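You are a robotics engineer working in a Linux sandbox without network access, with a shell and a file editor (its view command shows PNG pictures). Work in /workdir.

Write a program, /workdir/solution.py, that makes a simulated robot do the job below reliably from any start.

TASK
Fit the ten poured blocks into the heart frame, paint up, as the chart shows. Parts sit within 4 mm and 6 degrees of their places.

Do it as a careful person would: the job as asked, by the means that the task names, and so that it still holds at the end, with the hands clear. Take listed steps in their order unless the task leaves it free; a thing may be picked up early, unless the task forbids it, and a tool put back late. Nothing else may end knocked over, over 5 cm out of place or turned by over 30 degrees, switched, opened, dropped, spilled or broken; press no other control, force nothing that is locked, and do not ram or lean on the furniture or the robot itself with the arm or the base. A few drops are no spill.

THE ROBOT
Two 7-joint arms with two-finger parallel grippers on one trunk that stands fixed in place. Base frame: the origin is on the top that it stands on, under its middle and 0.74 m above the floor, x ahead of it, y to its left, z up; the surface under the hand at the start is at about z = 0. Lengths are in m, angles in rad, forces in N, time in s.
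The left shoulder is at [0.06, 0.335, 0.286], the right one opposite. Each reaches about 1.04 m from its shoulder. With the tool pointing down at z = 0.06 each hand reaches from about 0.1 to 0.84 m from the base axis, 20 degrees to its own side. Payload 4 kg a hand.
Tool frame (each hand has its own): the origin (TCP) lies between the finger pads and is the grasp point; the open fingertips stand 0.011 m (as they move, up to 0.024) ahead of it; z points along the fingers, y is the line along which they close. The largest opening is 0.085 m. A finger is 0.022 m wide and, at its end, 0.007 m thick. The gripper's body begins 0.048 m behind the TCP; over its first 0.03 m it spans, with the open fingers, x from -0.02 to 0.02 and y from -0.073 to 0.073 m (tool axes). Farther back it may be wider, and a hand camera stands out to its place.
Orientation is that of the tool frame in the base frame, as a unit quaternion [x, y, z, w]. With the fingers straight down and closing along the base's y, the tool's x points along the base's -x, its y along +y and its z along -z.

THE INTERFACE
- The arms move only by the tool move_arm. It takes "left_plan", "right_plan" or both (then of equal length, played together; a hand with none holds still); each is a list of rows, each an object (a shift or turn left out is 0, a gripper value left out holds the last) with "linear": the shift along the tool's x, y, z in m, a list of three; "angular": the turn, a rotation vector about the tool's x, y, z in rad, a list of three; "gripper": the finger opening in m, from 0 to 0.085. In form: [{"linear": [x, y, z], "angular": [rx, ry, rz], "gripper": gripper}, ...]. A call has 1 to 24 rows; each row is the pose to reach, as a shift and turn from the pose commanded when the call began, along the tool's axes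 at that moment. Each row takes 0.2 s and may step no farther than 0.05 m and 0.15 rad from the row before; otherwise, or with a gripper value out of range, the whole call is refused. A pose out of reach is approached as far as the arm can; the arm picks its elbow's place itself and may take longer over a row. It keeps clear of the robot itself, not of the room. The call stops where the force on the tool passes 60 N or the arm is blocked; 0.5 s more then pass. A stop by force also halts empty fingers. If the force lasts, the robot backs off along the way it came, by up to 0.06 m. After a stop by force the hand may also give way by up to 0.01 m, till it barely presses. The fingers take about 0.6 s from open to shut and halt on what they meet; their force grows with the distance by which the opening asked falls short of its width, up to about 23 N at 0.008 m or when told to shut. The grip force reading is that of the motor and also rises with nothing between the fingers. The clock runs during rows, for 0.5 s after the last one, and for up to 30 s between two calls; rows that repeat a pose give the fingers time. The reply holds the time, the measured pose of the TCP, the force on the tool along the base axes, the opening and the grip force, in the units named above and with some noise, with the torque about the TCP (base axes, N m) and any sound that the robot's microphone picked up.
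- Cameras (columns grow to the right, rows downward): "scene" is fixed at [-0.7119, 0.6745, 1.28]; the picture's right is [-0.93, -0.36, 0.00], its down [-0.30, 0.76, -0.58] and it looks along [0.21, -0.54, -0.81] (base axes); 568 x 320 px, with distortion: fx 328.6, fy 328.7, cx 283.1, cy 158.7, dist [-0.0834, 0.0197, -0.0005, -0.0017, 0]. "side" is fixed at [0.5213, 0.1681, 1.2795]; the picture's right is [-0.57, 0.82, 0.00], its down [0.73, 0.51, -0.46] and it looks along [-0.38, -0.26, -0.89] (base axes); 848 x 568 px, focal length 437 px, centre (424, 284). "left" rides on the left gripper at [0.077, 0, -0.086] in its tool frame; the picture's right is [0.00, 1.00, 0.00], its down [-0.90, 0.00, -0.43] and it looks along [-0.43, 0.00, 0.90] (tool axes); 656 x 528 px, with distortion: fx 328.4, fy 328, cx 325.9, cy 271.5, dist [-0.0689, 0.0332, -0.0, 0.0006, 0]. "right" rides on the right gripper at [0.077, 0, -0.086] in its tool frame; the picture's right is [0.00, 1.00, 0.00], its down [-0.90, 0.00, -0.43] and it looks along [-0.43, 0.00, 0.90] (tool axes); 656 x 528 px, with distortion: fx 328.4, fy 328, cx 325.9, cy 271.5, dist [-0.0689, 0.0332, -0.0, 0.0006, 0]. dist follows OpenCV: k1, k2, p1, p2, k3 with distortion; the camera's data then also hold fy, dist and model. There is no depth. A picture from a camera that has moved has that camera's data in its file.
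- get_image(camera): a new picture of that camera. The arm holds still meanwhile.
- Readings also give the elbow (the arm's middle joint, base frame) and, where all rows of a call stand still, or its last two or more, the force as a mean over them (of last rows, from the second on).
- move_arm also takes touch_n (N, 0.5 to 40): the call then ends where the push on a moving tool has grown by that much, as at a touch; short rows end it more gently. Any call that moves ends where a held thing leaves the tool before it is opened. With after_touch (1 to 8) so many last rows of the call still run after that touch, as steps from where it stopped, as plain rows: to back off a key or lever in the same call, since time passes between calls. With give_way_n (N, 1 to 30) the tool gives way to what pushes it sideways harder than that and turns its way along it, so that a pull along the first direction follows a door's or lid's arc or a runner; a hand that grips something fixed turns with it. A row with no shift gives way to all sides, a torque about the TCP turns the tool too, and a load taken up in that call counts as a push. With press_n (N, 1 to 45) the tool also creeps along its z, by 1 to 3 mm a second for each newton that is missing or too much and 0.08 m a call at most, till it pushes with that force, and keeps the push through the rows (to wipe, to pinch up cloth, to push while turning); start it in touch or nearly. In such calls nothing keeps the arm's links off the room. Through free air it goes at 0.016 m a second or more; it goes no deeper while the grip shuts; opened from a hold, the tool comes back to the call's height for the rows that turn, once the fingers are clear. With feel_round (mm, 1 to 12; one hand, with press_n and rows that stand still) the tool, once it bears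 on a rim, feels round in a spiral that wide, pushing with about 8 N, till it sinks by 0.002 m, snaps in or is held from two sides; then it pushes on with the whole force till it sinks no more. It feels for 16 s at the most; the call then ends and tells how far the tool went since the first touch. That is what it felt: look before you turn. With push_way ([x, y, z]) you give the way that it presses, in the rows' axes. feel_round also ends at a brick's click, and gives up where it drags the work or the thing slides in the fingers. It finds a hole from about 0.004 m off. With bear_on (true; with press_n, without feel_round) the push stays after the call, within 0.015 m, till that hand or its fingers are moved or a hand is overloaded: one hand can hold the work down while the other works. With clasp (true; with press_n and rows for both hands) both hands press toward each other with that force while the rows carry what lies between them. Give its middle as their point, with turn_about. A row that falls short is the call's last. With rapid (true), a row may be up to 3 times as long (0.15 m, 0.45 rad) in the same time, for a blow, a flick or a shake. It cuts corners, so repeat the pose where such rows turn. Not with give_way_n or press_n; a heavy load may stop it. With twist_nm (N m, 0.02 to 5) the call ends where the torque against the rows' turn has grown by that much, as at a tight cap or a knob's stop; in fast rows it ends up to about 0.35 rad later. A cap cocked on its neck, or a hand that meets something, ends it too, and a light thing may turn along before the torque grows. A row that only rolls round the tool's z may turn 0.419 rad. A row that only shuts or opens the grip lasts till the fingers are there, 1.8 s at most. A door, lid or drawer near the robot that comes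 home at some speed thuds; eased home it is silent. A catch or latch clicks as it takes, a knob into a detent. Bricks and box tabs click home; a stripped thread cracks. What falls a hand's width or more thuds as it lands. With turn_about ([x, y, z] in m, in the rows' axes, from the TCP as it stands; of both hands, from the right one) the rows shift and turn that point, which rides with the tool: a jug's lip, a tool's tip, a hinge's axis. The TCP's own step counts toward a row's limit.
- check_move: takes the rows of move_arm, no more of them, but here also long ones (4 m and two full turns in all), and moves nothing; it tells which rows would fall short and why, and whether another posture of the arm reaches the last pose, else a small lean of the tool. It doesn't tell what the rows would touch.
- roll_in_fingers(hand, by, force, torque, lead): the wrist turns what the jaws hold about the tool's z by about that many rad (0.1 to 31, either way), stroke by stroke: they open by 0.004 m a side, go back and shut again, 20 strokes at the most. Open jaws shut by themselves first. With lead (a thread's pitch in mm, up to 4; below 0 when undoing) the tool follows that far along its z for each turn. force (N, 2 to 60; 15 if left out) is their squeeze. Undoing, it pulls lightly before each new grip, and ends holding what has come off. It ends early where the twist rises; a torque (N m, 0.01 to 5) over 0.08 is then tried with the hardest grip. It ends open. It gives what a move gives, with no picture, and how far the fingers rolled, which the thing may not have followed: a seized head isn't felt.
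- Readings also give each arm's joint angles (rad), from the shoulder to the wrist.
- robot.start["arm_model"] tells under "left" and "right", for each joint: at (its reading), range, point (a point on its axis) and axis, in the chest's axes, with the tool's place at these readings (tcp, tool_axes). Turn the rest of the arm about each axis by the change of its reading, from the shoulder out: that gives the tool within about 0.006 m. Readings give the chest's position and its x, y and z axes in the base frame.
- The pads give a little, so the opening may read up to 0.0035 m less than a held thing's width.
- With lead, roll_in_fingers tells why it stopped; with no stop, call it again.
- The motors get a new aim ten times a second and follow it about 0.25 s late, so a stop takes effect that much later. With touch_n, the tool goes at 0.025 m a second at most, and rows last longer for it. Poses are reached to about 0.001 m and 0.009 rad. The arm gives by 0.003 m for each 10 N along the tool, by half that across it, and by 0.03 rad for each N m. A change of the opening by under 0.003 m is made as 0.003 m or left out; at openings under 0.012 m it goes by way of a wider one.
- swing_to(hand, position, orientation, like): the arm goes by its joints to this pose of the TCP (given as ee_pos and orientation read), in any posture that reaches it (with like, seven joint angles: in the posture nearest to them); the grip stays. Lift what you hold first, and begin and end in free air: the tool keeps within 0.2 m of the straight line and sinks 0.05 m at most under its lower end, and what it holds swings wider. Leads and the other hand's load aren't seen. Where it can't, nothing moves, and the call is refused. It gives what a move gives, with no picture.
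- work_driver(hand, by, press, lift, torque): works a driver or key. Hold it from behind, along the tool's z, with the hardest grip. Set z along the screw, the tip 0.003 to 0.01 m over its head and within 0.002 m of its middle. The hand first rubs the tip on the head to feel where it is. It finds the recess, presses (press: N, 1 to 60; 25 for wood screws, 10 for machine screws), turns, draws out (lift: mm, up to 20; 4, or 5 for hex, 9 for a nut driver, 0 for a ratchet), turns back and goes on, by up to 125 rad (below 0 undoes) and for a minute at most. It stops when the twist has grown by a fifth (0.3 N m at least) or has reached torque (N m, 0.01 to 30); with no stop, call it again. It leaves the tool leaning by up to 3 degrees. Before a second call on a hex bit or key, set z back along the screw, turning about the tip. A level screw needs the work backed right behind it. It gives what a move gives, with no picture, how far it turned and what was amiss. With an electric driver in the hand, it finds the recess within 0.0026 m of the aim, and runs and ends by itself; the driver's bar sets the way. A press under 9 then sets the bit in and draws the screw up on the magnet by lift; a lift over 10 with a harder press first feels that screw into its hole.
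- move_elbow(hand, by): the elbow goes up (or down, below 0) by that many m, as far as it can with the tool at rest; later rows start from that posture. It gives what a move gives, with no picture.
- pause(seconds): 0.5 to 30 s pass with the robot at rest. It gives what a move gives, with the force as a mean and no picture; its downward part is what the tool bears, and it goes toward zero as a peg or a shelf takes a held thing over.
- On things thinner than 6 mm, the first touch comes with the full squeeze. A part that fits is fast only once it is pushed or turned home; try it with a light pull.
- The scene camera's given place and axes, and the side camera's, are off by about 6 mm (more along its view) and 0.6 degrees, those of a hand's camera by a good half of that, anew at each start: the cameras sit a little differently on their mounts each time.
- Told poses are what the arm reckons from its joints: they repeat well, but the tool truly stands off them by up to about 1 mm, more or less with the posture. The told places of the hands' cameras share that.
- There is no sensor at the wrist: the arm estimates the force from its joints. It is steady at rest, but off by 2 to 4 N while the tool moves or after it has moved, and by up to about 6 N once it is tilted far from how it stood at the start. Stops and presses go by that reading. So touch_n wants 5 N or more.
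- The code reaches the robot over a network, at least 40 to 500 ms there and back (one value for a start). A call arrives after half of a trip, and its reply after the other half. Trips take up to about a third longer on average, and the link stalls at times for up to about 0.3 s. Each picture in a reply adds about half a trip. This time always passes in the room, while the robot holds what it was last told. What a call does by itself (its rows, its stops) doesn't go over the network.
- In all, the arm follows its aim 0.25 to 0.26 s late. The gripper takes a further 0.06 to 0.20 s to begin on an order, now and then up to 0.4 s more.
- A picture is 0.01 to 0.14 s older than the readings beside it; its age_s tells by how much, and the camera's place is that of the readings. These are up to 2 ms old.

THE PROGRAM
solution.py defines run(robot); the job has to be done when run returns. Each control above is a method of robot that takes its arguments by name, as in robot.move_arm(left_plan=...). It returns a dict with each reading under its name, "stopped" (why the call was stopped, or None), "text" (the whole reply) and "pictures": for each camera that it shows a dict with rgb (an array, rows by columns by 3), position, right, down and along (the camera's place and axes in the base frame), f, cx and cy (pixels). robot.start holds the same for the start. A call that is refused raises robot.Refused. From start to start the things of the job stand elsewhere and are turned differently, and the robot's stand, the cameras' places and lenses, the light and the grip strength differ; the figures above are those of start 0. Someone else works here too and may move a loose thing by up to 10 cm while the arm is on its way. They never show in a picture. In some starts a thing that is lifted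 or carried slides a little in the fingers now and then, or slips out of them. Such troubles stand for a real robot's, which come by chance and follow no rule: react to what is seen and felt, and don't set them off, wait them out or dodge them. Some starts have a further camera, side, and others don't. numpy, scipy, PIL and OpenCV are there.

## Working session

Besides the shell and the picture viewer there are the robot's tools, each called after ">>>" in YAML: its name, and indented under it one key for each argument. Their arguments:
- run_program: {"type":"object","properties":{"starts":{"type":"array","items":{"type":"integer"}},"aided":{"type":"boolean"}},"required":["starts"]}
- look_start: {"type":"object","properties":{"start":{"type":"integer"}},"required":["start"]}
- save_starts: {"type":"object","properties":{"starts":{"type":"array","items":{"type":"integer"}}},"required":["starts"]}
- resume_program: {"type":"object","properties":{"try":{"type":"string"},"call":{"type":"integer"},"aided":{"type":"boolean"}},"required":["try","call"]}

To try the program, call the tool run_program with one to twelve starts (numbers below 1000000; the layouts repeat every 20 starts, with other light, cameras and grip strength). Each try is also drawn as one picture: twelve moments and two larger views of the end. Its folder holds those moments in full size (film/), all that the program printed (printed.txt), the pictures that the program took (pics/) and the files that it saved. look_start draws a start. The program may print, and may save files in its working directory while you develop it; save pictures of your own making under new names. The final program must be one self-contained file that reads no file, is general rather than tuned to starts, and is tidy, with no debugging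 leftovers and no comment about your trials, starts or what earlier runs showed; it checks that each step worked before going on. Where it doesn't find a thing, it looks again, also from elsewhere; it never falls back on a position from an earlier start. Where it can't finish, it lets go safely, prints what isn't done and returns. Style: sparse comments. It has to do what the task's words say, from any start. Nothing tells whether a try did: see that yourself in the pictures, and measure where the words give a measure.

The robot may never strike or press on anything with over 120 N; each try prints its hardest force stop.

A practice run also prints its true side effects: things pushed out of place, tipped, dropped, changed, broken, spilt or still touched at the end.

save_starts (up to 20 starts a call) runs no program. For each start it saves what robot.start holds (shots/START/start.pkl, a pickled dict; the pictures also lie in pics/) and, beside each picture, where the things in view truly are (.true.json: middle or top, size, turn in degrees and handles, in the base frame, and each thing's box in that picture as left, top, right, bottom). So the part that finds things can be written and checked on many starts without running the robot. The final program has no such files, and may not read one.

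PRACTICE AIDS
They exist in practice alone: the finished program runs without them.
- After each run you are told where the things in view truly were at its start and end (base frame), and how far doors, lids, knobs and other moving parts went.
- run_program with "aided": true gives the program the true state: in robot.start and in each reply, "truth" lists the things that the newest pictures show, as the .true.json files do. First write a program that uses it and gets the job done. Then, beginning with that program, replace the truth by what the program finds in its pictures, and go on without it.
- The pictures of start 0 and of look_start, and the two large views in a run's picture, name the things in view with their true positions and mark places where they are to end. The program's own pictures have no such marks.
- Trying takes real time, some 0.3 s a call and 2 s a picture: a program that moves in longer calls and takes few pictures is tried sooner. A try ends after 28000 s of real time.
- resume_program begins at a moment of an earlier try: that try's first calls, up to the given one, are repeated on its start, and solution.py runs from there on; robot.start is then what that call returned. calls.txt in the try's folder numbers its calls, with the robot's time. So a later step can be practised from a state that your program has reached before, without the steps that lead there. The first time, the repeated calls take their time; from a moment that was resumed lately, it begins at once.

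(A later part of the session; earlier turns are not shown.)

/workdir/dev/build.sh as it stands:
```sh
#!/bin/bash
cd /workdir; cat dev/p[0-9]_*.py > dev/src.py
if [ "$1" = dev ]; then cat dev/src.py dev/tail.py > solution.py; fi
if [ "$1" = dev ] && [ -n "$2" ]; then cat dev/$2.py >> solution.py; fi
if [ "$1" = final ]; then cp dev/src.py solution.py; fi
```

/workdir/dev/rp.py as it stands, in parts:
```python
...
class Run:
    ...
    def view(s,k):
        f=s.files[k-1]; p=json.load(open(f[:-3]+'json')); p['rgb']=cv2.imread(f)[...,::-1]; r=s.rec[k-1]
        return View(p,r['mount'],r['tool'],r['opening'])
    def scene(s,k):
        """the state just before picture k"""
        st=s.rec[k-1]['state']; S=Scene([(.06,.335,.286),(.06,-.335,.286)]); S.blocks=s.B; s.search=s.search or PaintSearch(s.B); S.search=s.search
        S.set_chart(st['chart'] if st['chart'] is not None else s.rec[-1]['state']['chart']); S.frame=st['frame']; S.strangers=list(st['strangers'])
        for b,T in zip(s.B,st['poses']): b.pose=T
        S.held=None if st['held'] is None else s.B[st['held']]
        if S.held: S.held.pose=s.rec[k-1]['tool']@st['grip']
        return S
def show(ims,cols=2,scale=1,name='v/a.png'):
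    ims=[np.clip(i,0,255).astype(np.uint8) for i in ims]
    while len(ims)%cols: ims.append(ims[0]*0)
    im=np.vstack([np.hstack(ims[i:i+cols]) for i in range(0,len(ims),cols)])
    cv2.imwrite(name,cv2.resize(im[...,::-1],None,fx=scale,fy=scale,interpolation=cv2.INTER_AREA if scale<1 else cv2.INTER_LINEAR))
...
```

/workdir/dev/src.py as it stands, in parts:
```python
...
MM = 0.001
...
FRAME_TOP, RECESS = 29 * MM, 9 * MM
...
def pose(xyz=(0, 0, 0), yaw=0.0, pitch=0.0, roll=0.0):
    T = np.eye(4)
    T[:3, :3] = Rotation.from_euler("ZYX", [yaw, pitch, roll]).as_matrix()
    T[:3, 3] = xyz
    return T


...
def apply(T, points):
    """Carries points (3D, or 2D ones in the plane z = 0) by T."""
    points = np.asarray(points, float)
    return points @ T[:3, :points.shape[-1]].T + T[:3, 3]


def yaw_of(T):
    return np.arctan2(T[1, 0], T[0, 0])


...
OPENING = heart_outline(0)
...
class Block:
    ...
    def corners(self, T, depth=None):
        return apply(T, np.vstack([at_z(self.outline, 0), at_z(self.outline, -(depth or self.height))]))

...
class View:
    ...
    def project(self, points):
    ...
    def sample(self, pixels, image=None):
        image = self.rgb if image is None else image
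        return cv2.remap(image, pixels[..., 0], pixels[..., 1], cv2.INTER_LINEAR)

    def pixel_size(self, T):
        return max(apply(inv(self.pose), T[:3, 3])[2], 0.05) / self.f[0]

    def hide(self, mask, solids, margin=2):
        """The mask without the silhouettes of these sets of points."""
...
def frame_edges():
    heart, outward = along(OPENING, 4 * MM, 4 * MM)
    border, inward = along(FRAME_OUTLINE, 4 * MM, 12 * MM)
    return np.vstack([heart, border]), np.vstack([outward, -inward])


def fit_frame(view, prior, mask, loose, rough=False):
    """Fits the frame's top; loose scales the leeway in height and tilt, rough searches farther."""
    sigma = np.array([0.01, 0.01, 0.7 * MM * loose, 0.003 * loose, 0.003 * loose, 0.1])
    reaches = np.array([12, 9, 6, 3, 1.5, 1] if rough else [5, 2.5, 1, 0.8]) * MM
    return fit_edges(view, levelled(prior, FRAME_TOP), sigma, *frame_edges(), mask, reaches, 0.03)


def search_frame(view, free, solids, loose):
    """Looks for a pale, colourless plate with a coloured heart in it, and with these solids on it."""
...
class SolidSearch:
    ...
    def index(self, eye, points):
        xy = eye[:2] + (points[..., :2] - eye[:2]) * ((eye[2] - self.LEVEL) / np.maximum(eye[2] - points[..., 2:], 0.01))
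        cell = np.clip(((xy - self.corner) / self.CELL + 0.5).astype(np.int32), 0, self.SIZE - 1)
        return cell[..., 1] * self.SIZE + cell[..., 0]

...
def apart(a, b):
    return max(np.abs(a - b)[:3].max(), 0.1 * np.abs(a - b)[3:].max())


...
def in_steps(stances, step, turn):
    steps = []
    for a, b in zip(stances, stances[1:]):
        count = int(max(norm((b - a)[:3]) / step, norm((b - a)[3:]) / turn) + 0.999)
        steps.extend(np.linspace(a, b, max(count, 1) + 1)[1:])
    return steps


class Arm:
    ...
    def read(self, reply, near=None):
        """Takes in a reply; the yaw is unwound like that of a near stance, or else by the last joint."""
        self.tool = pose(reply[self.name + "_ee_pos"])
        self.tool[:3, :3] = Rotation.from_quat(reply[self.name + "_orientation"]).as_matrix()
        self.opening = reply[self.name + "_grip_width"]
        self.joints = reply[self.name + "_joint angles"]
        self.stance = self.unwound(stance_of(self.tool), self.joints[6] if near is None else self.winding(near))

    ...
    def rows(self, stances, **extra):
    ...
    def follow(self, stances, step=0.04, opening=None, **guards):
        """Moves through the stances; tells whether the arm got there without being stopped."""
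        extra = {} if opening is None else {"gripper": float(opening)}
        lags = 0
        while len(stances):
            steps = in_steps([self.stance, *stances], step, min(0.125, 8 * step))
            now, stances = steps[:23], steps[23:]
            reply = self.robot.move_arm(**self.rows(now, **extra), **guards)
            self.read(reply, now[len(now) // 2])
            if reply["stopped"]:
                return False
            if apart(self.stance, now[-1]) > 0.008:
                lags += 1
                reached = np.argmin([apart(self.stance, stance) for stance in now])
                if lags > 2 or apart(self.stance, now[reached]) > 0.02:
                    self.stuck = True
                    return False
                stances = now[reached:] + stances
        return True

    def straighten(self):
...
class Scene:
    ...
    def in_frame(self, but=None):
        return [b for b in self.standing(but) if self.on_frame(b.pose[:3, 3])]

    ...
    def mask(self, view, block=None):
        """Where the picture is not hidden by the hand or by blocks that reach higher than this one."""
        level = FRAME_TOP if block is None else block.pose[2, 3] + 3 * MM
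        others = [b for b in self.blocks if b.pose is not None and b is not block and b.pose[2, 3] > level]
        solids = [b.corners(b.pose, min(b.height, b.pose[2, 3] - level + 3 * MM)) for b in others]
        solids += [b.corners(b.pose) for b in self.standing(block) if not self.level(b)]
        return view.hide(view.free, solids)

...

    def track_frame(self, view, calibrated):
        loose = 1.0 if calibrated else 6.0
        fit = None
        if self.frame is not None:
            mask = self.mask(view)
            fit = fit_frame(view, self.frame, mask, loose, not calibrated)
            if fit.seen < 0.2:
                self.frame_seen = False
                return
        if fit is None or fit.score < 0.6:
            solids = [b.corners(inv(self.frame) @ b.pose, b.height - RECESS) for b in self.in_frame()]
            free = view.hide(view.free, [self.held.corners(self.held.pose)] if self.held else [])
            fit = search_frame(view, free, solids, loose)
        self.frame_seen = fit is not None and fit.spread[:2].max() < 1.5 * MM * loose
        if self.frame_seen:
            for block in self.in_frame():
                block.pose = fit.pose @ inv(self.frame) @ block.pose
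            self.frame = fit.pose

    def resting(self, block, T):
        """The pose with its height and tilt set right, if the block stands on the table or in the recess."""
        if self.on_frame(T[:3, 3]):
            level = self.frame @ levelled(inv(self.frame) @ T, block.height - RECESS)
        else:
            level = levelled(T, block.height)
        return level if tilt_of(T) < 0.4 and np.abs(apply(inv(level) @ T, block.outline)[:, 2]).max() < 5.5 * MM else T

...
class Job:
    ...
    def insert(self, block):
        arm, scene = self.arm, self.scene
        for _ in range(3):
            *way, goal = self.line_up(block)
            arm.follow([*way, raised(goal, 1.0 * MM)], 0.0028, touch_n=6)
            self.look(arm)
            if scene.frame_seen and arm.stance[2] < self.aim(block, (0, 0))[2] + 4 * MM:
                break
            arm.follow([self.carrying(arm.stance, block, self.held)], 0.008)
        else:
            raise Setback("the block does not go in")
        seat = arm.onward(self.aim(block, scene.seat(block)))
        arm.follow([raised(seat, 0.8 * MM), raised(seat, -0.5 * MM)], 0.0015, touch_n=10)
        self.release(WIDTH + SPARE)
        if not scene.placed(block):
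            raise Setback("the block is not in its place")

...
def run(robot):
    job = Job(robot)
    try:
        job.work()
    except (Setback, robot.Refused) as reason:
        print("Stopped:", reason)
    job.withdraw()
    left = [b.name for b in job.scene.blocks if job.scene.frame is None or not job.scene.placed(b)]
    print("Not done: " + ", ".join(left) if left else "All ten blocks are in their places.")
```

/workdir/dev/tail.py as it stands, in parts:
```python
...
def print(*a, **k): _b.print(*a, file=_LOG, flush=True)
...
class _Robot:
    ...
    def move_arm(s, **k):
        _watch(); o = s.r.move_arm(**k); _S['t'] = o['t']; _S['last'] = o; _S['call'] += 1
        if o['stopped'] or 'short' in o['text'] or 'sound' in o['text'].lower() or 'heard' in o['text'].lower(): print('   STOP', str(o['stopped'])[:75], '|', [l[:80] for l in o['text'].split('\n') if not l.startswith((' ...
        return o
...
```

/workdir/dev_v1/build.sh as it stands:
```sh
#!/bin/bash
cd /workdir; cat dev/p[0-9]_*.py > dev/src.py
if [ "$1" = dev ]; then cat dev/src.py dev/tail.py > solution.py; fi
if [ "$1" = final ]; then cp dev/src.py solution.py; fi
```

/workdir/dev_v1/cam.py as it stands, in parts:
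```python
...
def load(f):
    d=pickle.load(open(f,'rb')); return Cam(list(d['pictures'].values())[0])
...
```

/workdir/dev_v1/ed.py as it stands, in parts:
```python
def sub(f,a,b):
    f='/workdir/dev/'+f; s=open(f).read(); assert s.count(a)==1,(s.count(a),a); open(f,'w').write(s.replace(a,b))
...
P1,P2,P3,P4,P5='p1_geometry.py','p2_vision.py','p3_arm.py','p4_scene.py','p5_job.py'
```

```bash
cd /workdir && cat dev/rp.py dev/ed.py && grep -n "frame" runs/013_start16/log.txt | sed -n 45,75p | cut -c1-150
```

```text
import sys,glob,pickle,json,time,re,os; sys.path.insert(0,'dev')
from src import *
np.set_printoptions(linewidth=200,suppress=True,precision=2)
class Run:
    def __init__(s,n):
        a,b=str(n).split('/'); s.d=f'runs/{int(a):03d}_start{b}'
        s.files=[f for f in sorted(glob.glob(s.d+'/pics/*.png'),key=lambda f:int(os.path.basename(f).split('_')[0])) if not os.path.basename(f).startswith('000')]
        s.log=open(s.d+('/log.txt' if os.path.exists(s.d+'/log.txt') else '/printed.txt')).read().split('\n'); s.rec=pickle.load(open(s.d+'/rec.pkl','rb'))
        s.files=s.files[len(s.files)-len(s.rec):]
        s.B=[Block(*p) for p in PIECES]; s.search=None
        if os.path.exists(s.d+'/paint.pkl'):
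            for b,p in zip(s.B,pickle.load(open(s.d+'/paint.pkl','rb'))): b.paint=p
    def view(s,k):
        f=s.files[k-1]; p=json.load(open(f[:-3]+'json')); p['rgb']=cv2.imread(f)[...,::-1]; r=s.rec[k-1]
        return View(p,r['mount'],r['tool'],r['opening'])
    def scene(s,k):
        """the state just before picture k"""
        st=s.rec[k-1]['state']; S=Scene([(.06,.335,.286),(.06,-.335,.286)]); S.blocks=s.B; s.search=s.search or PaintSearch(s.B); S.search=s.search
        S.set_chart(st['chart'] if st['chart'] is not None else s.rec[-1]['state']['chart']); S.frame=st['frame']; S.strangers=list(st['strangers'])
        for b,T in zip(s.B,st['poses']): b.pose=T
        S.held=None if st['held'] is None else s.B[st['held']]
        if S.held: S.held.pose=s.rec[k-1]['tool']@st['grip']
        return S
def show(ims,cols=2,scale=1,name='v/a.png'):
    ims=[np.clip(i,0,255).astype(np.uint8) for i in ims]
    while len(ims)%cols: ims.append(ims[0]*0)
    im=np.vstack([np.hstack(ims[i:i+cols]) for i in range(0,len(ims),cols)])
    cv2.imwrite(name,cv2.resize(im[...,::-1],None,fx=scale,fy=scale,interpolation=cv2.INTER_AREA if scale<1 else cv2.INTER_LINEAR))
def overlay(v,st):
    im=v.rgb.astype(np.uint8).copy()
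    def poly(T,P,c): cv2.polylines(im,[(v.project(apply(T,P))*8).astype(np.int32)],True,c,1,cv2.LINE_AA,3)
    if st['frame'] is not None: poly(st['frame'],OPENING,(0,0,255))
    for p,T in zip(PIECES,st['poses']):
        if T is not None and apply(inv(v.pose),T[:3,3])[2]>.05: poly(T,Block(*p).outline,(0,255,0))
    return im
if __name__=='__main__':
    r=Run(sys.argv[1]); ks=[int(k) for k in sys.argv[2].split(',')]
    ims=[]
    for k in ks:
        v=r.view(k); im=overlay(v,r.rec[min(k,len(r.rec)-1)]['state']) if len(sys.argv)>5 else v.rgb.astype(np.uint8); cv2.putText(im,str(k),(8,24),0,.8,(0,255,0),2); ims.append(im)
    show(ims,int(sys.argv[3]) if len(sys.argv)>3 else 2,float(sys.argv[4]) if len(sys.argv)>4 else 1)
def sub(f,a,b):
    f='/workdir/dev/'+f; s=open(f).read(); assert s.count(a)==1,(s.count(a),a); open(f,'w').write(s.replace(a,b))
def block(f,start,end,new):
    f='/workdir/dev/'+f; s=open(f).read(); assert s.count(start)==1,(s.count(start),start); i=s.index(start); j=s.index(end,i+1) if end else len(s); open(f,'w').write(s[:i]+new+s[j:])
P1,P2,P3,P4,P5='p1_geometry.py','p2_vision.py','p3_arm.py','p4_scene.py','p5_job.py'
173:  pic41 frame True (353.4 -176.3 29.9 -1.455) fit 0.91/0.25 missing [] measured [7] strangers [] low 
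176:  pic42 frame False (353.4 -176.3 29.9 -1.455) fit 0.91/0.17 missing [] measured [7] strangers [] low 
182:  pic43 frame True (354.4 -175.4 29.1 -1.456) fit 0.93/0.38 missing [] measured [0, 1, 2, 5, 6] strangers [] low 
186:  pic44 frame True (354.5 -174.9 29.0 -1.457) fit 0.98/0.36 missing [] measured [0, 1, 2, 5, 6] strangers [] low 
190:  pic45 frame True (354.2 -174.9 28.8 -1.457) fit 0.79/0.30 missing [] measured [0, 1, 2, 5, 6] strangers [] low 
195:  pic46 frame True (354.7 -175.1 29.0 -1.456) fit 0.99/0.60 missing [] measured [0, 1, 2, 5, 6, 7] strangers [] low 
196:  in frame: 0(-0.8 -0.1 0.0 0.4°) 1(1.0 0.2 0.1 0.3°) 2(-1.0 0.5 0.0 -0.2°) 5(1.3 0.6 0.1 0.1°) 6(1.5 0.8 0.1 0.4°) 7(1.3 0.0 0.0 -0.5°)
202:  pic47 frame False (354.7 -175.1 29.0 -1.456) fit 0.00/0.00 missing [] measured [3, 9] strangers [] low 
205:  pic48 frame False (354.7 -175.1 29.0 -1.456) fit 0.00/0.00 missing [] measured [3] strangers [] low 
211:  pic49 frame True (353.6 -176.7 29.1 -1.452) fit 0.85/0.49 missing [] measured [0, 1, 2, 5, 6, 7] strangers [] low 
215:  pic50 frame True (353.5 -176.4 29.1 -1.453) fit 0.80/0.49 missing [] measured [1, 2, 5, 6] strangers [] low  0:0.38/0.67
220:  pic51 frame True (353.5 -176.6 29.0 -1.453) fit 0.81/0.62 missing [] measured [0, 1, 2, 3, 5, 6] strangers [] low 
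221:  in frame: 0(-0.9 -0.1 0.0 0.5°) 1(1.1 0.2 0.0 0.4°) 2(-1.2 0.6 0.0 0.1°) 3(-1.0 1.1 -0.0 0.1°) 5(1.3 0.6 0.0 0.1°) 6(1.5 0.8 0.1 0.4°) 7(1.3 -0.
226:  pic52 frame False (353.5 -176.6 29.0 -1.453) fit 0.00/0.00 missing [] measured [4] strangers [] low  8:0.22/0.46
229:  pic53 frame False (353.5 -176.6 29.0 -1.453) fit 0.00/0.00 missing [] measured [4] strangers [] low 
235:  pic54 frame True (353.6 -176.3 28.8 -1.451) fit 0.92/0.33 missing [] measured [0, 1, 2, 3, 5, 6, 7] strangers [] low 
239:  pic55 frame True (353.6 -176.5 29.0 -1.453) fit 0.77/0.29 missing [] measured [0, 1, 2, 3, 5, 6, 7] strangers [] low 
244:  pic56 frame True (353.8 -176.5 29.2 -1.452) fit 0.97/0.57 missing [] measured [0, 1, 2, 3, 4, 5, 6, 7] strangers [] low 
245:  in frame: 0(-1.1 0.1 0.0 0.1°) 1(1.0 0.3 0.1 0.4°) 2(-1.2 0.7 0.0 -0.0°) 3(-1.0 1.3 -0.0 0.0°) 4(-1.3 -0.1 0.1 0.2°) 5(1.3 0.7 0.1 0.1°) 6(1.5 0
250:  pic57 frame False (353.8 -176.5 29.2 -1.452) fit 0.00/0.00 missing [] measured [8] strangers [] low 
253:  pic58 frame False (353.8 -176.5 29.2 -1.452) fit 0.00/0.00 missing [] measured [8] strangers [] low 
259:  pic59 frame True (353.6 -176.2 29.1 -1.452) fit 0.82/0.47 missing [] measured [0, 1, 2, 5] strangers [] low 
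263:  pic60 frame True (353.6 -176.5 29.0 -1.453) fit 0.85/0.50 missing [] measured [0, 1, 2, 5] strangers [] low 
267:  pic61 frame True (353.4 -176.8 28.9 -1.451) fit 0.79/0.41 missing [] measured [0, 1, 2, 5] strangers [] low  0:0.86/0.67
272:  pic62 frame True (353.7 -176.4 28.8 -1.451) fit 0.79/0.57 missing [] measured [0, 1, 2, 3, 4, 5, 6, 7, 8] strangers [] low  0:0.88/0.73 0:0.88/0
273:  in frame: 0(-1.0 -0.1 0.0 0.0°) 1(1.1 0.1 0.0 0.3°) 2(-1.1 0.6 0.0 0.1°) 3(-1.0 1.1 -0.0 -0.3°) 4(-1.3 -0.3 0.0 0.4°) 5(1.4 0.6 -0.0 -0.0°) 6(1.
278:  pic63 frame False (353.7 -176.4 28.8 -1.451) fit 0.00/0.00 missing [] measured [9] strangers [] low 
281:  pic64 frame False (353.7 -176.4 28.8 -1.451) fit 0.00/0.01 missing [] measured [9] strangers [] low  9:0.87/0.98 9:0.87/0.98
287:  pic65 frame False (353.7 -176.4 28.8 -1.451) fit 0.00/0.00 missing [] measured [] strangers [] low 
293:  pic66 frame False (353.7 -176.4 28.8 -1.451) fit 0.00/0.00 missing [] measured [9] strangers [] low 
294:  in frame: 0(-1.0 -0.1 0.0 0.0°) 1(1.1 0.1 0.0 0.3°) 2(-1.1 0.6 0.0 0.1°) 3(-1.0 1.1 -0.0 -0.3°) 4(-1.3 -0.3 0.0 0.4°) 5(1.4 0.6 -0.0 -0.0°) 6(1.
```

```bash
cd /workdir && grep -n "frame\|entry\|STOP\|^[a-z]" runs/013_start16/log.txt | sed -n 112,150p | cut -c1-170
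```

```text
305:  entry [0. 0.] room 1.10 now [  213.05   -56.02   -19.6     -3.36     8.2  -1616.8 ]
308:  pic69 frame True (353.5 -176.5 29.0 -1.452) fit 0.99/0.33 missing [] measured [0, 1, 2, 3, 4, 5, 6, 7, 8] strangers [] low 
309:  entry [0.   0.25] room 1.23 now [-0.68  0.43 50.89 -3.11 -3.65  1.61]
312:  pic70 frame True (353.4 -176.5 28.9 -1.452) fit 0.99/0.33 missing [] measured [0, 1, 2, 3, 4, 5, 6, 7, 8] strangers [] low 
313:  entry [0. 0.] room 1.10 now [ 0.37 -0.48 47.02 -4.92 -2.67 -0.08]
316:  pic71 frame False (353.4 -176.5 28.9 -1.452) fit 0.97/0.27 missing [] measured [] strangers [] low 
318:  entry [0. 0.] room 1.10 now [-0.22  0.73  0.61  0.93  5.72  0.09]
321:  pic72 frame True (353.6 -176.5 28.9 -1.452) fit 1.00/0.33 missing [] measured [0, 1, 2, 3, 4, 5, 6, 7, 8] strangers [] low 
322:  entry [0.  0.5] room 1.31 now [ 0.05 -0.01 51.23  7.27 -0.39  0.26]
325:  pic73 frame False (353.6 -176.5 28.9 -1.452) fit 0.97/0.27 missing [] measured [] strangers [] low 
327:  entry [0.  0.5] room 1.31 now [-0.37  0.62  1.12 -5.09  0.89  0.51]
330:  pic74 frame True (353.4 -176.3 28.7 -1.452) fit 1.00/0.33 missing [] measured [0, 1, 2, 3, 4, 5, 6, 7, 8] strangers [] low 
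331:  entry [0.   0.25] room 1.28 now [ 0.1   0.53 51.82  7.03  0.86  0.79]
334:  pic75 frame False (353.4 -176.3 28.7 -1.452) fit 0.97/0.27 missing [] measured [] strangers [] low 
336:lower tall block: the block does not go in
343:  pic76 frame True (353.1 -179.6 29.2 -1.453) fit 0.58/0.32 missing [] measured [1, 6, 7] strangers [] low 
348:  pic77 frame False (353.1 -179.6 29.2 -1.453) fit 0.58/0.41 missing [] measured [9] strangers [] low 
349:  in frame: 0(-1.1 0.0 0.0 0.3°) 1(-3.0 0.3 0.1 0.3°) 2(-1.3 0.8 0.0 0.2°) 3(-1.1 1.3 -0.0 -0.1°) 4(-1.4 -0.2 0.0 0.3°) 5(1.3 0.7 0.0 0.1°) 6(-2.5 0.9 0.1 0.5°) 7(-2.
352:  pic78 frame True (352.8 -179.4 28.7 -1.451) fit 0.65/0.50 missing [] measured [1, 5, 6, 7, 9] strangers [] low 
354:  entry [-2.    0.25] room -0.15 now [196.27  22.67 -19.79  -6.58   5.36   4.04]
358:   STOP stopped in row 13 (right hand): the force on the tool changed by as much as | []
363:  pic79 frame True (353.3 -176.4 28.7 -1.452) fit 0.89/0.61 missing [] measured [0, 1, 2, 3, 5, 6, 7, 8] strangers [] low 
365:  entry [0.  0.5] room 1.40 now [199.3   22.07 -20.16  -5.29   7.07   5.2 ]
368:  pic80 frame True (352.6 -176.0 28.9 -1.453) fit 0.64/0.23 missing [] measured [1, 7, 9] strangers [] low 
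371:  pic81 frame False (352.6 -176.0 28.9 -1.453) fit 0.83/0.13 missing [] measured [9] strangers [] low 
374:  entry [0.  0.5] room 1.40 now [199.59  23.   -19.48  -8.08   2.5    6.45]
377:  pic82 frame True (353.1 -176.5 28.8 -1.452) fit 0.98/0.33 missing [] measured [0, 1, 2, 3, 4, 5, 6, 7, 8] strangers [] low 
378:  entry [0.  0.5] room 1.37 now [-0.66 -0.63 52.66  4.14  1.46  3.49]
381:  pic83 frame True (353.2 -176.5 28.7 -1.452) fit 1.00/0.33 missing [] measured [0, 1, 2, 3, 4, 5, 6, 7, 8] strangers [] low 
382:  entry [0.  0.5] room 1.41 now [-0.45  0.9  46.3   1.58  2.   -6.72]
385:  pic84 frame True (353.4 -176.6 28.9 -1.453) fit 1.00/0.33 missing [] measured [0, 1, 2, 3, 4, 5, 6, 7, 8] strangers [] low 
386:  entry [0.  0.5] room 1.33 now [ 0.35  0.14 46.17  2.08  4.19  2.42]
389:  pic85 frame False (353.4 -176.6 28.9 -1.453) fit 0.94/0.28 missing [] measured [] strangers [] low 
391:  entry [0.  0.5] room 1.33 now [0.11 0.42 0.95 1.49 4.9  2.35]
394:  pic86 frame True (353.0 -176.6 28.7 -1.451) fit 0.95/0.33 missing [] measured [0, 1, 2, 3, 4, 5, 6, 7, 8] strangers [] low 
395:  entry [0.  0.5] room 1.45 now [ 0.35  1.05 52.45  1.03  3.64 -6.34]
398:  pic87 frame True (353.5 -176.6 28.7 -1.452) fit 1.00/0.33 missing [] measured [0, 1, 2, 3, 4, 5, 6, 7, 8] strangers [] low 
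399:  entry [0.  0.5] room 1.32 now [ 0.04 -0.55 46.01  0.29  5.65  3.25]
402:  pic88 frame True (353.6 -176.5 28.8 -1.452) fit 0.99/0.33 missing [] measured [0, 1, 2, 3, 4, 5, 6, 7, 8] strangers [] low 
```

```bash
cd /workdir && dev/build.sh && python3 dev/rp.py 13/16 71,76,77,78 2 1 o
```

```text
(no output)
```

View /workdir/v/a.png

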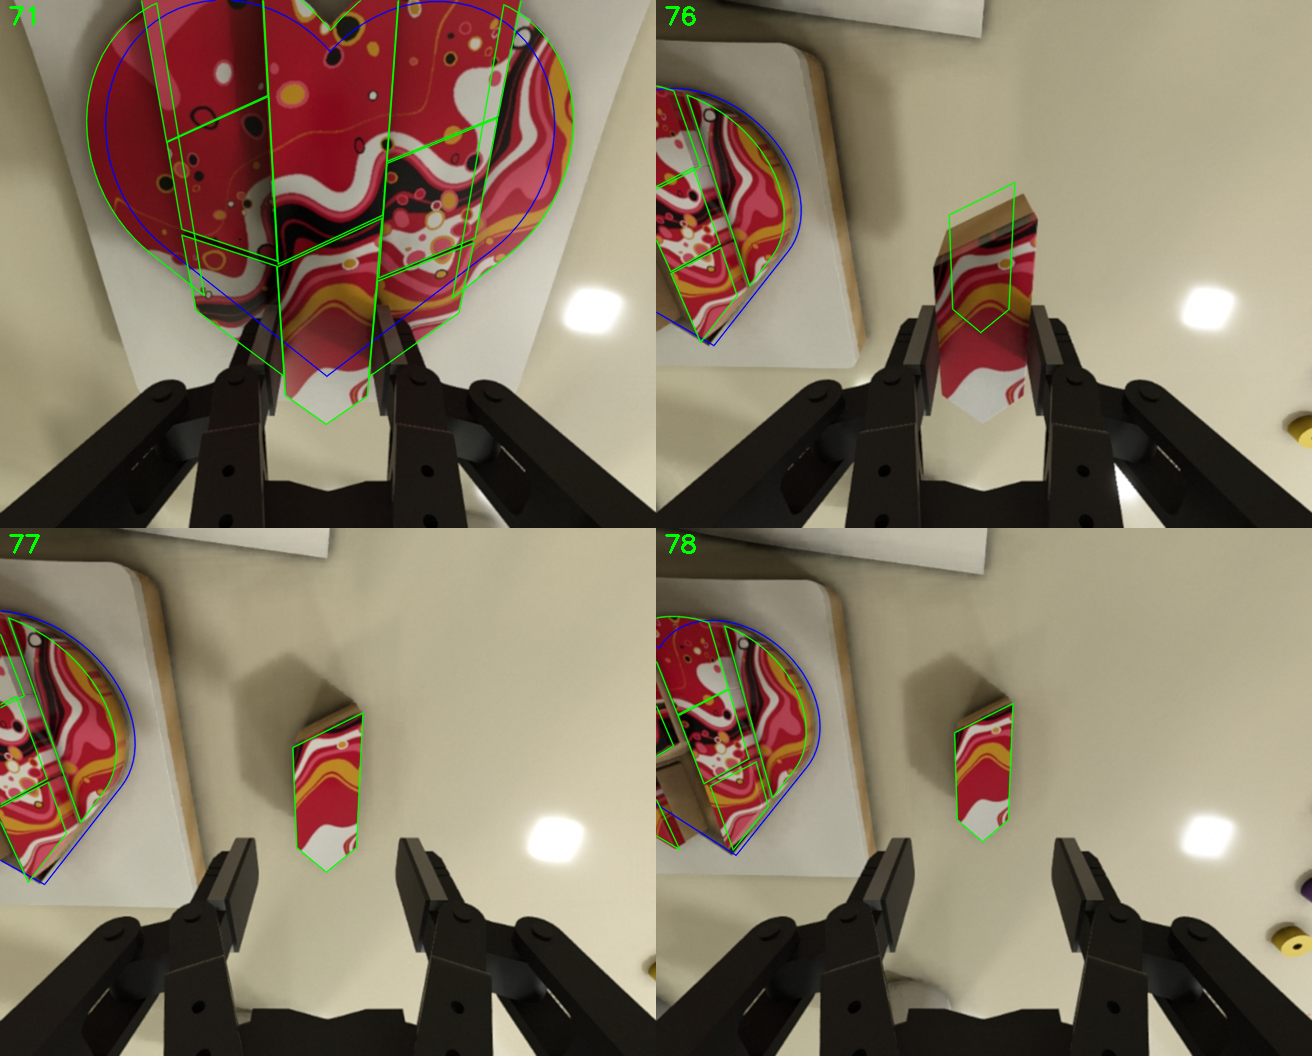

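```bash
cd /workdir && cat > dev/t_frame.py <<'E'
import sys; sys.path.insert(0,'dev')
from rp import *
from multiprocessing import Pool
def one(n):
    r=Run(n); out=[]
    for k in range(1,len(r.rec)+1):
        if not r.rec[k-1]['cal'] or r.rec[k-1]['state']['frame'] is None: continue
        S=r.scene(k); v=r.view(k); f=fit_frame(v,S.frame,S.mask(v),1.0)
        if f.seen<.1: continue
        out.append([int(n.split('/')[1]),k,r.rec[k-1]['arm']=='left',f.score,f.seen,*f.spread[[0,1,5]]*1e3,*f.pose[:2,3]*1e3,yaw_of(f.pose)*1e3, norm(v.project(S.frame[:3,3])-v.middle)])
    o=np.array(out)
    for a in (0,1):
        m=o[:,2]==a
        if m.any(): o[m,8:11]-=np.median(o[m&(o[:,3]>.75)][:,8:11],0)
    return o
if __name__=='__main__':
    o=np.vstack(Pool(4).map(one,['13/%d'%s for s in (4,5,7,10,13,14,16,17)])); np.save('v/ff.npy',o)
    d=np.hypot(o[:,8],o[:,9]); print(len(o)); print(o[d>1.0])
    print('score hist',np.histogram(o[o[:,4]>.2,3],[0,.5,.6,.65,.7,.75,.8,.9,1.01])[0]); print('spread',np.histogram(o[o[:,4]>.2][:,5:7].max(1),[0,.1,.2,.3,.5,.8,1.5,100])[0])
E
nproc; python3 dev/t_frame.py
```

```text
2
455
[[  4.    31.     0.     0.78   0.61   0.2    0.2    2.1    0.1   -2.02   0.02 152.45]
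 [  4.    32.     0.     0.91   0.67   0.21   0.19   2.15   0.01  -1.51  -0.55 112.38]
 [  4.    33.     0.     0.71   0.2    0.26   0.19   2.44  -0.45  -2.17   0.23 639.31]
 [  4.    38.     0.     0.5    0.12   1.06   0.61   3.88   1.27  -1.46  -8.77 504.64]
 [  4.    59.     0.     0.54   0.15   3.04   1.13   9.21  -0.74  -0.76  13.72 245.5 ]
 [  5.    40.     1.     0.72   0.14   0.52   0.92   2.86  -1.32   0.27   1.1  679.94]
 [  5.    48.     0.     0.77   0.11   0.92   0.8    9.41   1.25   0.99  -0.62 255.3 ]
 [  5.    53.     0.     0.98   0.27   0.45   0.34   2.46   0.52   2.14   4.11 407.91]
 [  5.    58.     0.     0.62   0.12   0.52   0.17   1.86   0.09   1.39   4.54 677.73]
 [  5.    61.     0.     0.74   0.49   0.15   0.13   2.12  -1.11   0.45   0.14 100.7 ]
 [  5.    71.     1.     0.93   0.26   0.39   0.24   1.83   0.93   0.36  -1.24 390.15]
 [  5.    74.     1.     0.65   0.16   0.57   0.33   2.13   0.9    0.62   2.91 615.72]
 [  7.    10.     0.     1.     0.1    0.16   0.46   1.2   -1.8    0.2   -1.04 662.62]
 [  7.    14.     0.     0.89   0.73   0.12   0.09   1.21   1.    -0.37   2.27 120.5 ]
 [  7.    15.     0.     0.83   0.55   0.42   0.13   2.94   2.21  -0.96   0.54 228.44]
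 [  7.    21.     0.     1.     0.39   0.15   0.08   1.55  -0.79  -1.21  -1.   319.19]
 [  7.    57.     0.     0.36   0.23   0.69   1.39   5.94   1.68  -1.82 -18.32 509.38]
 [  7.    73.     0.     0.65   0.12   1.     0.82   9.48   0.48  -2.44  -3.84 259.92]
 [ 10.    10.     0.     1.     0.24   0.28   0.22   2.63  -1.1    0.16   3.15 301.94]
 [ 10.    11.     0.     1.     0.1    0.8    0.67   5.34  -0.97   0.45   0.7  417.29]
 [ 10.    25.     0.     0.63   0.11   0.82   0.85   5.66  -2.79   0.72   1.21 475.03]
 [ 10.    37.     0.     0.75   0.39   0.7    0.17   2.46  -2.69  -1.39   0.33 182.49]
 [ 10.    38.     0.     0.71   0.42   0.6    0.19   2.68  -2.88  -1.33   0.78 186.5 ]
 [ 10.    39.     0.     1.     0.13   0.18   0.53   1.77  -0.59  -1.56  -0.1  650.6 ]
 [ 10.    48.     1.     0.81   0.16   0.15   0.33   2.22   1.18  -0.28  -0.56 545.94]
 [ 10.    75.     0.     0.31   0.24   1.64   0.95   7.63  -3.06  -1.11  -3.93 258.64]
 [ 13.    29.     1.     0.78   0.22   0.26   0.34   4.46  -1.15   0.35  -3.38 288.46]
 [ 13.    66.     0.     0.74   0.25   0.22   0.19   2.37  -0.09  -1.2   -1.21 310.  ]
 [ 13.    72.     0.     0.25   0.2    0.64   2.14   6.25  -0.67   3.9   28.52 390.38]
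 [ 14.    53.     0.     0.92   0.15   0.51   0.36   2.57   1.04  -0.07  -1.74 558.91]
 [ 14.    58.     0.     0.88   0.18   0.35   0.38   2.42   1.2   -0.42  -1.65 455.53]
 [ 16.    15.     0.     0.99   0.38   0.57   0.15   2.46   1.21  -0.48  -1.19 226.82]
 [ 16.    41.     1.     0.91   0.25   0.13   0.08   1.3   -1.01  -1.18   0.97 499.16]
 [ 16.    42.     1.     0.91   0.17   0.11   0.08   1.18  -1.47  -1.59   2.59 723.31]
 [ 16.    67.     0.     0.44   0.2    1.13   0.53   8.37  -0.09   1.01  -2.59 244.98]
 [ 16.    77.     0.     0.58   0.41   0.21   0.18   2.31  -0.01  -3.5   -1.03 333.19]
 [ 16.    78.     0.     0.65   0.5    0.18   0.17   2.28  -0.52  -3.     0.96 286.65]
 [ 16.    81.     0.     0.83   0.13   0.61  10.     3.12  -0.81   0.76  -0.35 491.05]
 [ 16.    95.     0.     0.71   0.27   0.23   0.2    2.72  -0.85   0.6   -0.89 337.83]
 [ 16.   107.     0.     0.66   0.32   0.22   0.18   2.45  -0.55   0.9   -1.75 316.83]
 [ 16.   152.     0.     0.82   0.13   0.61  10.     3.14  -0.81   0.67  -2.1  486.  ]
 [ 16.   156.     0.     0.99   0.27   0.26   0.47   1.1    2.68   0.14   0.99  43.86]
 [ 17.    23.     1.     0.91   0.18   0.26   0.08   1.05  -1.07   0.66  -0.61 780.29]
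 [ 17.    34.     0.     0.92   0.12   0.59   0.8    7.3   -1.14   0.73   9.26 388.21]
 [ 17.    44.     0.     0.96   0.17   0.44   0.76   3.24  -0.68   0.83   0.81 548.19]
 [ 17.    75.     0.     0.83   0.51   0.15   0.14   1.45  -0.88  -0.65  -1.54  36.39]]
score hist [  3   2   3   7  17  24  88 261]
spread [  8 236 104  29   5   3  20]
```

```bash
cd /workdir && cat > dev/t_frame2.py <<'E'
import sys; sys.path.insert(0,'dev')
from rp import *
ims=[]
for a in sys.argv[1:]:
    n,k=a.split(':'); k=int(k); r=Run(n); S=r.scene(k); v=r.view(k); m=S.mask(v); f=fit_frame(v,S.frame,m,1.0)
    im=v.rgb.astype(np.uint8).copy()
    P=v.project(apply(f.pose,frame_edges()[0])); ok=v.sample(P[None],m)[0]>0
    for p in P[ok]: cv2.circle(im,tuple((p*8).astype(int).tolist()),8,(0,0,255),-1,cv2.LINE_AA,3)
    cv2.putText(im,a+' %.2f'%f.score,(8,24),0,.8,(0,255,0),2); ims.append(im)
show(ims,3,1)
E
python3 dev/t_frame2.py 13/4:32 13/10:37 13/7:15 13/5:53 13/16:156 13/16:78
```

```text
(no output)
```

View /workdir/v/a.png

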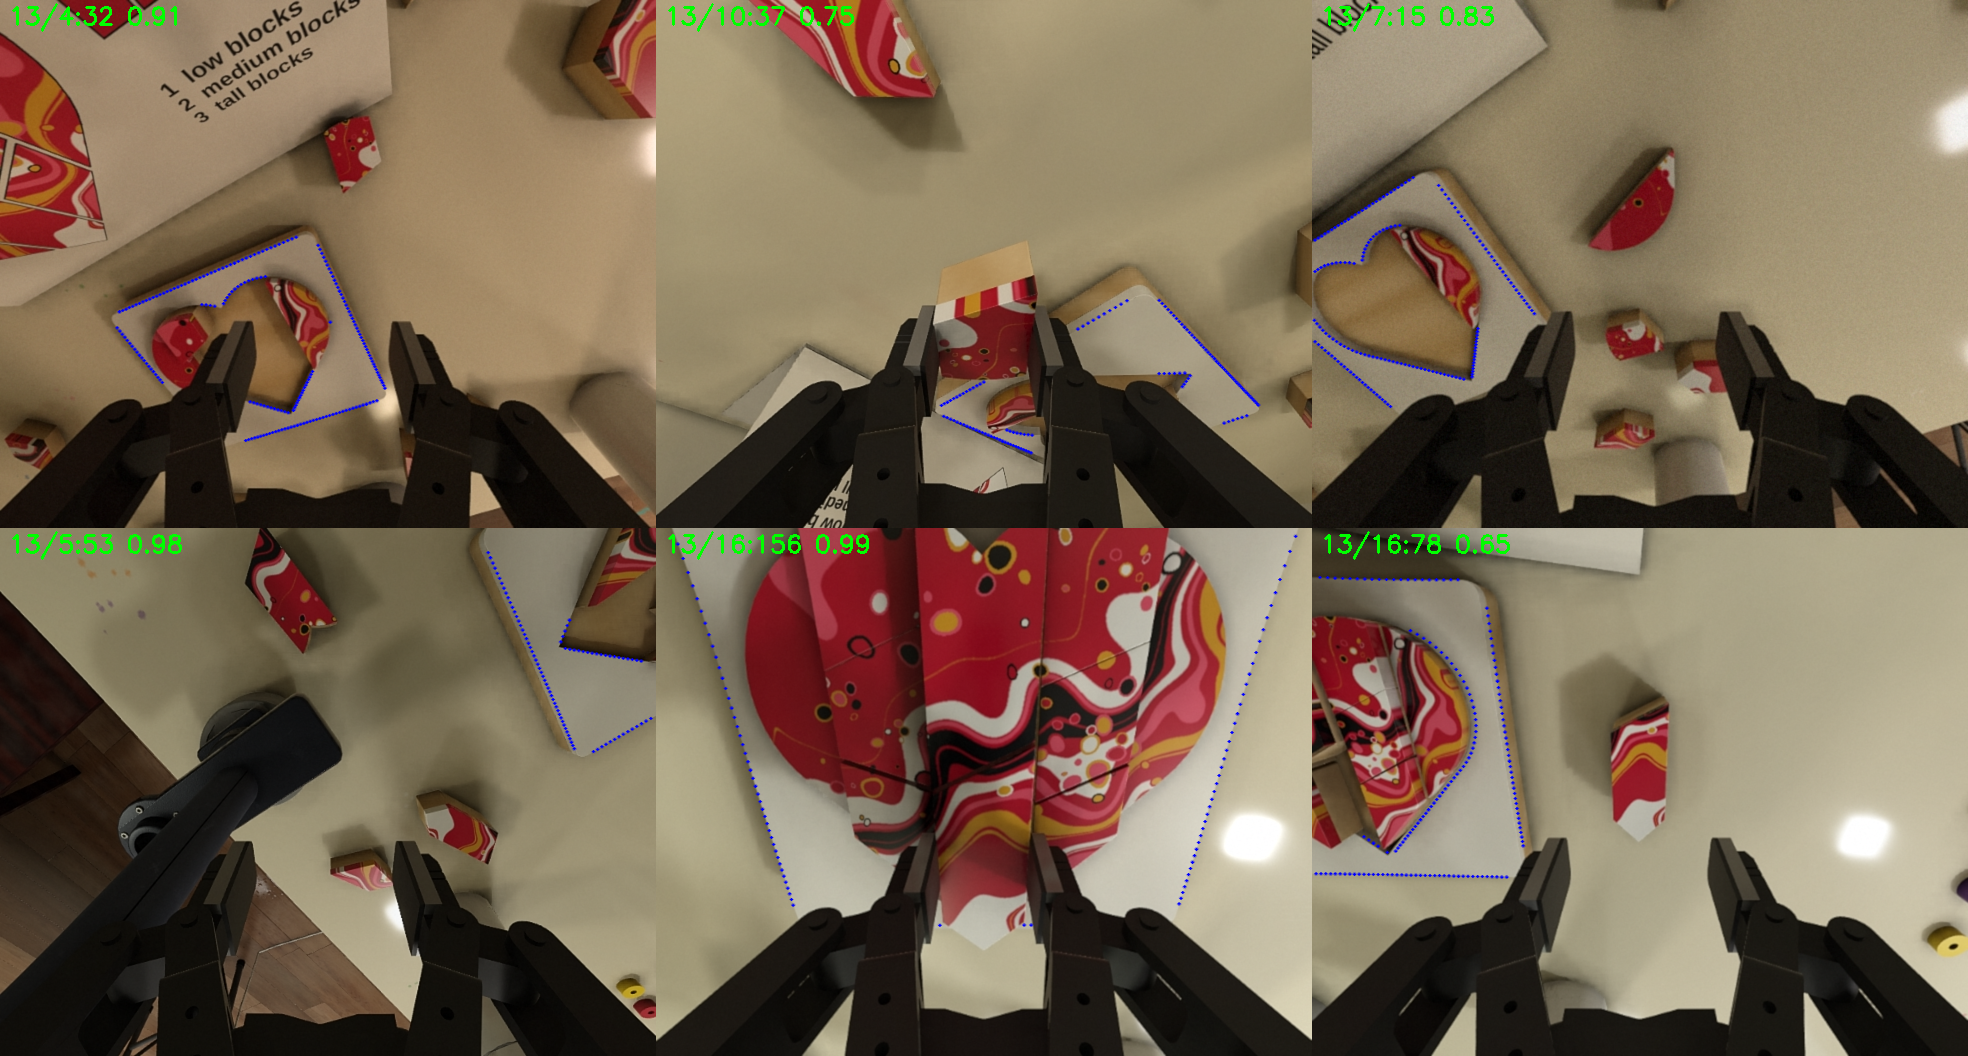

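```bash
cd /workdir && sed -i 's/norm(v.project(S.frame\[:3,3\])-v.middle)\])/norm((v.tool-S.frame)[:2,3])*1e3, v.pixel_size(S.frame)*1e3, v.tool[2,3]*1e3, -1 if S.held is None else S.blocks.index(S.held)])/; s/Pool(4)/Pool(2)/; s/; print(o\[d>1.0\])//' dev/t_frame.py && python3 dev/t_frame.py && python3 - <<'E'
import numpy as np
np.set_printoptions(linewidth=200,suppress=True,precision=2)
o=np.load('/workdir/v/ff.npy'); d=np.hypot(o[:,8],o[:,9]); sp=o[:,5:7].max(1)
m=(o[:,11]<110)&(o[:,14]>=0)&(o[:,13]>75)
print('held over frame, hovering',m.sum(),np.percentile(sp[m],[5,50,90,97,100]),'seen',np.percentile(o[m,4],[0,5,50]),'score',np.percentile(o[m,3],[0,5,50])); print(o[m&(sp>.3)])
m=(o[:,11]<110)&(o[:,12]<1)&(o[:,4]>.2)&(o[:,3]>.6)&(sp<.4)
print(m.sum(),np.percentile(d[m],[50,90,99,100])); print(o[m&(d>.9)])
m=(o[:,11]<110)&(o[:,12]<1)&~m
print(m.sum()); print(o[m&(o[:,0]!=16)])
E
```

```text
455
score hist [  3   2   3   7  17  24  88 261]
spread [  8 236 104  29   5   3  20]
held over frame, hovering 171 [ 0.13  0.19 10.   10.   10.  ] seen [0.24 0.27 0.36] score [0.77 0.83 0.95]
[[  4.    85.     0.     0.9    0.29   0.25   0.49   1.21   0.02   0.     1.23  34.34   0.45  77.     9.  ]
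 [  5.    76.     1.     0.98   0.27   0.27   0.45   1.06   0.3    0.56   0.24  33.73   0.43  75.9    9.  ]
 [  7.    76.     0.     0.96   0.26   0.27   0.46   1.2   -0.01  -0.21  -1.25  34.71   0.42  77.5    9.  ]
 [ 10.    71.     1.     1.     0.24   0.27   0.43   1.19  -0.33   0.2    0.97  45.65   0.4   75.9    8.  ]
 [ 10.    81.     0.     0.99   0.27   0.26   0.47   1.07   0.16   0.22  -0.3   33.06   0.44  77.2    9.  ]
 [ 13.    70.     0.     1.     0.25   0.23   0.43   1.1   -0.1    0.04   1.1   45.23   0.41  77.     8.  ]
 [ 16.    71.     0.     0.97   0.27   0.26  10.     1.08  -0.01   0.15  -0.08  33.09   0.43  75.3    9.  ]
 [ 16.    73.     0.     0.97   0.27   0.26  10.     1.08   0.18   0.09   0.    33.16   0.44  75.9    9.  ]
 [ 16.    75.     0.     0.97   0.27   0.26  10.     1.09   0.01  -0.     0.01  33.57   0.44  75.9    9.  ]
 [ 16.    85.     0.     0.94   0.28   0.26  10.     1.08   0.    -0.16  -0.9   33.4    0.44  76.8    9.  ]
 [ 16.    86.     0.     0.95   0.33   0.17   0.3    1.23  -0.36  -0.16   1.62  33.04   0.58 128.1    9.  ]
 [ 16.    91.     0.     0.94   0.28   0.26  10.     1.1    0.06  -0.12   0.2   32.99   0.44  76.9    9.  ]
 [ 16.    93.     0.     0.96   0.28   0.26  10.     1.09  -0.16  -0.09   0.33  32.92   0.44  77.     9.  ]
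 [ 16.   100.     0.     0.95   0.28   0.26  10.     1.09  -0.02   0.     0.7   32.78   0.44  76.7    9.  ]
 [ 16.   102.     0.     0.99   0.33   0.17   0.32   1.23  -0.26  -0.14   1.38  33.16   0.56 122.3    9.  ]
 [ 16.   104.     0.     0.97   0.27   0.26  10.     1.1    0.42  -0.22   0.72  33.49   0.44  77.     9.  ]
 [ 16.   106.     0.     0.96   0.28   0.26  10.     1.07  -0.02   0.06   0.34  32.93   0.44  76.7    9.  ]
 [ 16.   114.     0.     0.95   0.27   0.26  10.     1.09   0.02  -0.31  -1.9   32.59   0.44  77.1    9.  ]
 [ 16.   116.     0.     0.93   0.28   0.26  10.     1.06   0.09   0.13  -1.14  33.26   0.44  76.7    9.  ]
 [ 16.   120.     0.     0.93   0.28   0.26  10.     1.1   -0.19  -0.1   -1.14  32.63   0.44  76.7    9.  ]
 [ 16.   128.     0.     0.94   0.28   0.26  10.     1.08  -0.04  -0.09  -1.37  32.88   0.44  76.6    9.  ]
 [ 16.   130.     0.     0.94   0.28   0.26  10.     1.14  -0.13  -0.08  -0.7   33.52   0.44  77.3    9.  ]
 [ 16.   132.     0.     0.96   0.33   0.18   0.34   1.2    0.04  -0.15   0.14  33.36   0.57 122.3    9.  ]
 [ 16.   133.     0.     0.94   0.28   0.26  10.     1.08   0.04  -0.12  -0.03  33.29   0.44  77.2    9.  ]
 [ 16.   141.     0.     0.95   0.28   0.26  10.     1.12   0.28  -0.09   0.64  33.59   0.44  77.4    9.  ]
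 [ 16.   144.     0.     0.97   0.28   0.26  10.     1.06   0.2   -0.3   -0.08  33.26   0.44  77.     9.  ]
 [ 16.   146.     0.     0.99   0.33   0.17   0.3    1.2    0.16   0.19   0.22  33.76   0.57 122.9    9.  ]
 [ 16.   147.     0.     0.97   0.27   0.26  10.     1.12   0.22  -0.27  -1.19  33.98   0.44  77.3    9.  ]
 [ 16.   156.     0.     0.99   0.27   0.26   0.47   1.1    2.68   0.14   0.99  33.53   0.44  76.7    9.  ]]
315 [0.32 0.65 0.9  1.2 ]
[[  5.    61.     0.     0.74   0.49   0.15   0.13   2.12  -1.11   0.45   0.14  38.46   0.49  66.1    7.  ]
 [  7.    14.     0.     0.89   0.73   0.12   0.09   1.21   1.    -0.37   2.27  78.1    0.61 114.3   -1.  ]
 [ 17.    75.     0.     0.83   0.51   0.15   0.14   1.45  -0.88  -0.65  -1.54  35.18   0.65 127.2    9.  ]]
26
[[ 4.   85.    0.    0.9   0.29  0.25  0.49  1.21  0.02  0.    1.23 34.34  0.45 77.    9.  ]
 [ 5.   76.    1.    0.98  0.27  0.27  0.45  1.06  0.3   0.56  0.24 33.73  0.43 75.9   9.  ]
 [ 7.   76.    0.    0.96  0.26  0.27  0.46  1.2  -0.01 -0.21 -1.25 34.71  0.42 77.5   9.  ]
 [10.   71.    1.    1.    0.24  0.27  0.43  1.19 -0.33  0.2   0.97 45.65  0.4  75.9   8.  ]
 [10.   81.    0.    0.99  0.27  0.26  0.47  1.07  0.16  0.22 -0.3  33.06  0.44 77.2   9.  ]
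 [13.   70.    0.    1.    0.25  0.23  0.43  1.1  -0.1   0.04  1.1  45.23  0.41 77.    8.  ]
 [17.   52.    0.    0.95  0.2   0.24  0.22  2.11  0.25 -0.06 -0.28 68.38  0.36 66.5   5.  ]]
```

```bash
cd /workdir && grep -l "Refused\|refused" runs/*/log.txt runs/*/printed.txt 2>/dev/null | head -20; grep -h "refused" runs/01[0-3]*/log.txt | cut -c1-200 | sort | uniq -c | head; python3 - <<'E'
import sys; sys.path.insert(0,'dev')
from ed import *
block(P4,'    def track_frame','    def resting','''    def track_frame(self, view, calibrated):
        """Takes the frame's pose from a close view of it, and from any view that shows it elsewhere."""
        loose = 1.0 if calibrated else 6.0
        fit, self.frame_seen = None, False
        if self.frame is not None:
            fit = fit_frame(view, self.frame, self.mask(view), loose, not calibrated)
            if fit.seen < 0.2:
                return
        if fit is None or fit.score < 0.6:
            solids = [b.corners(inv(self.frame) @ b.pose, b.height - RECESS) for b in self.in_frame()]
            free = view.hide(view.free, [self.held.corners(self.held.pose)] if self.held else [])
            fit = search_frame(view, free, solids, loose)
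        if fit is None or fit.spread[:2].max() > 1.5 * MM * loose:
            return
        close = (fit.spread[:2].max() < 0.42 * MM and norm((view.tool - fit.pose)[:2, 3]) < 0.13
                 and view.pixel_size(fit.pose) < 1 * MM)
        moved = self.frame is None or np.abs(apply(inv(self.frame) @ fit.pose, OPENING)[:, :2] - OPENING).max() > 6 * MM
        if close or moved or not calibrated:
            for block in self.in_frame():
                block.pose = fit.pose @ inv(self.frame) @ block.pose
            self.frame, self.frame_seen = fit.pose, True

''')
sub(P5,"if scene.frame_seen and arm.stance[2] < self.aim","if arm.stance[2] < self.aim")
E
```

```text
runs/003_start0/printed.txt
```

```bash
cd /workdir && python3 - <<'E'
import sys; sys.path.insert(0,'dev')
from ed import *
sub(P3,'''        lags = 0
        while len(stances):
            steps = in_steps([self.stance, *stances], step, min(0.125, 8 * step))
            now, stances = steps[:23], steps[23:]
            reply = self.robot.move_arm(**self.rows(now, **extra), **guards)
            self.read(reply, now[len(now) // 2])
            if reply["stopped"]:
                return False
            if apart(self.stance, now[-1]) > 0.008:
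                lags += 1
                reached = np.argmin([apart(self.stance, stance) for stance in now])
                if lags > 2 or apart(self.stance, now[reached]) > 0.02:
                    self.stuck = True
                    return False
                stances = now[reached:] + stances
        return True
''','''        turn, faults = min(0.125, 8 * step), 0
        while len(stances) and faults < 3:
            steps = in_steps([self.stance, *stances], step, turn)
            try:
                reply = self.robot.move_arm(**self.rows(steps[:23], **extra), **guards)
            except self.robot.Refused:
                turn, faults = 0.6 * turn, faults + 1
                continue
            now, stances = steps[:23], steps[23:]
            self.read(reply, now[len(now) // 2])
            if reply["stopped"]:
                return False
            if apart(self.stance, now[-1]) > 0.008:
                reached = np.argmin([apart(self.stance, stance) for stance in now])
                faults += 1 if apart(self.stance, now[reached]) < 0.02 else 3
                stances = now[reached:] + stances
        self.stuck |= faults >= 3
        return faults < 3
''')
sub(P5,"    except (Setback, robot.Refused) as reason:","    except Setback as reason:")
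E
cat > dev/h_frame.py <<'E'

_H = {}
_pick = Job.pick
def _shift_frame(job, block, grasp):
    """practice only: falsifies the frame's pose, as if someone had moved it"""
    s = job.scene
    if 'rng' not in _H:
        _H['rng'] = np.random.default_rng(int(abs(job.arms[0].told_mount[0, 3]) * 1e7 + abs(s.chart[1, 3]) * 1e5)); _H['todo'] = set(_H['rng'].choice(10, 3, replace=False).tolist())
    rng = _H['rng']; _pick(job, block, grasp)
    k = s.blocks.index(block)
    if k in _H['todo']:
        _H['todo'].discard(k); a = rng.uniform(0, 6.28); d = rng.uniform(.02, .1)
        F = pose((d * np.cos(a), d * np.sin(a), 0)) @ s.frame @ pose(yaw=rng.uniform(-.3, .3))
        for b in s.in_frame(): b.pose = F @ inv(s.frame) @ b.pose
        s.frame = F; print('FRAME SHIFT', k, '%.3f' % d)
Job.pick = _shift_frame
E
dev/build.sh dev h_toss
```

```text
(no output)
```

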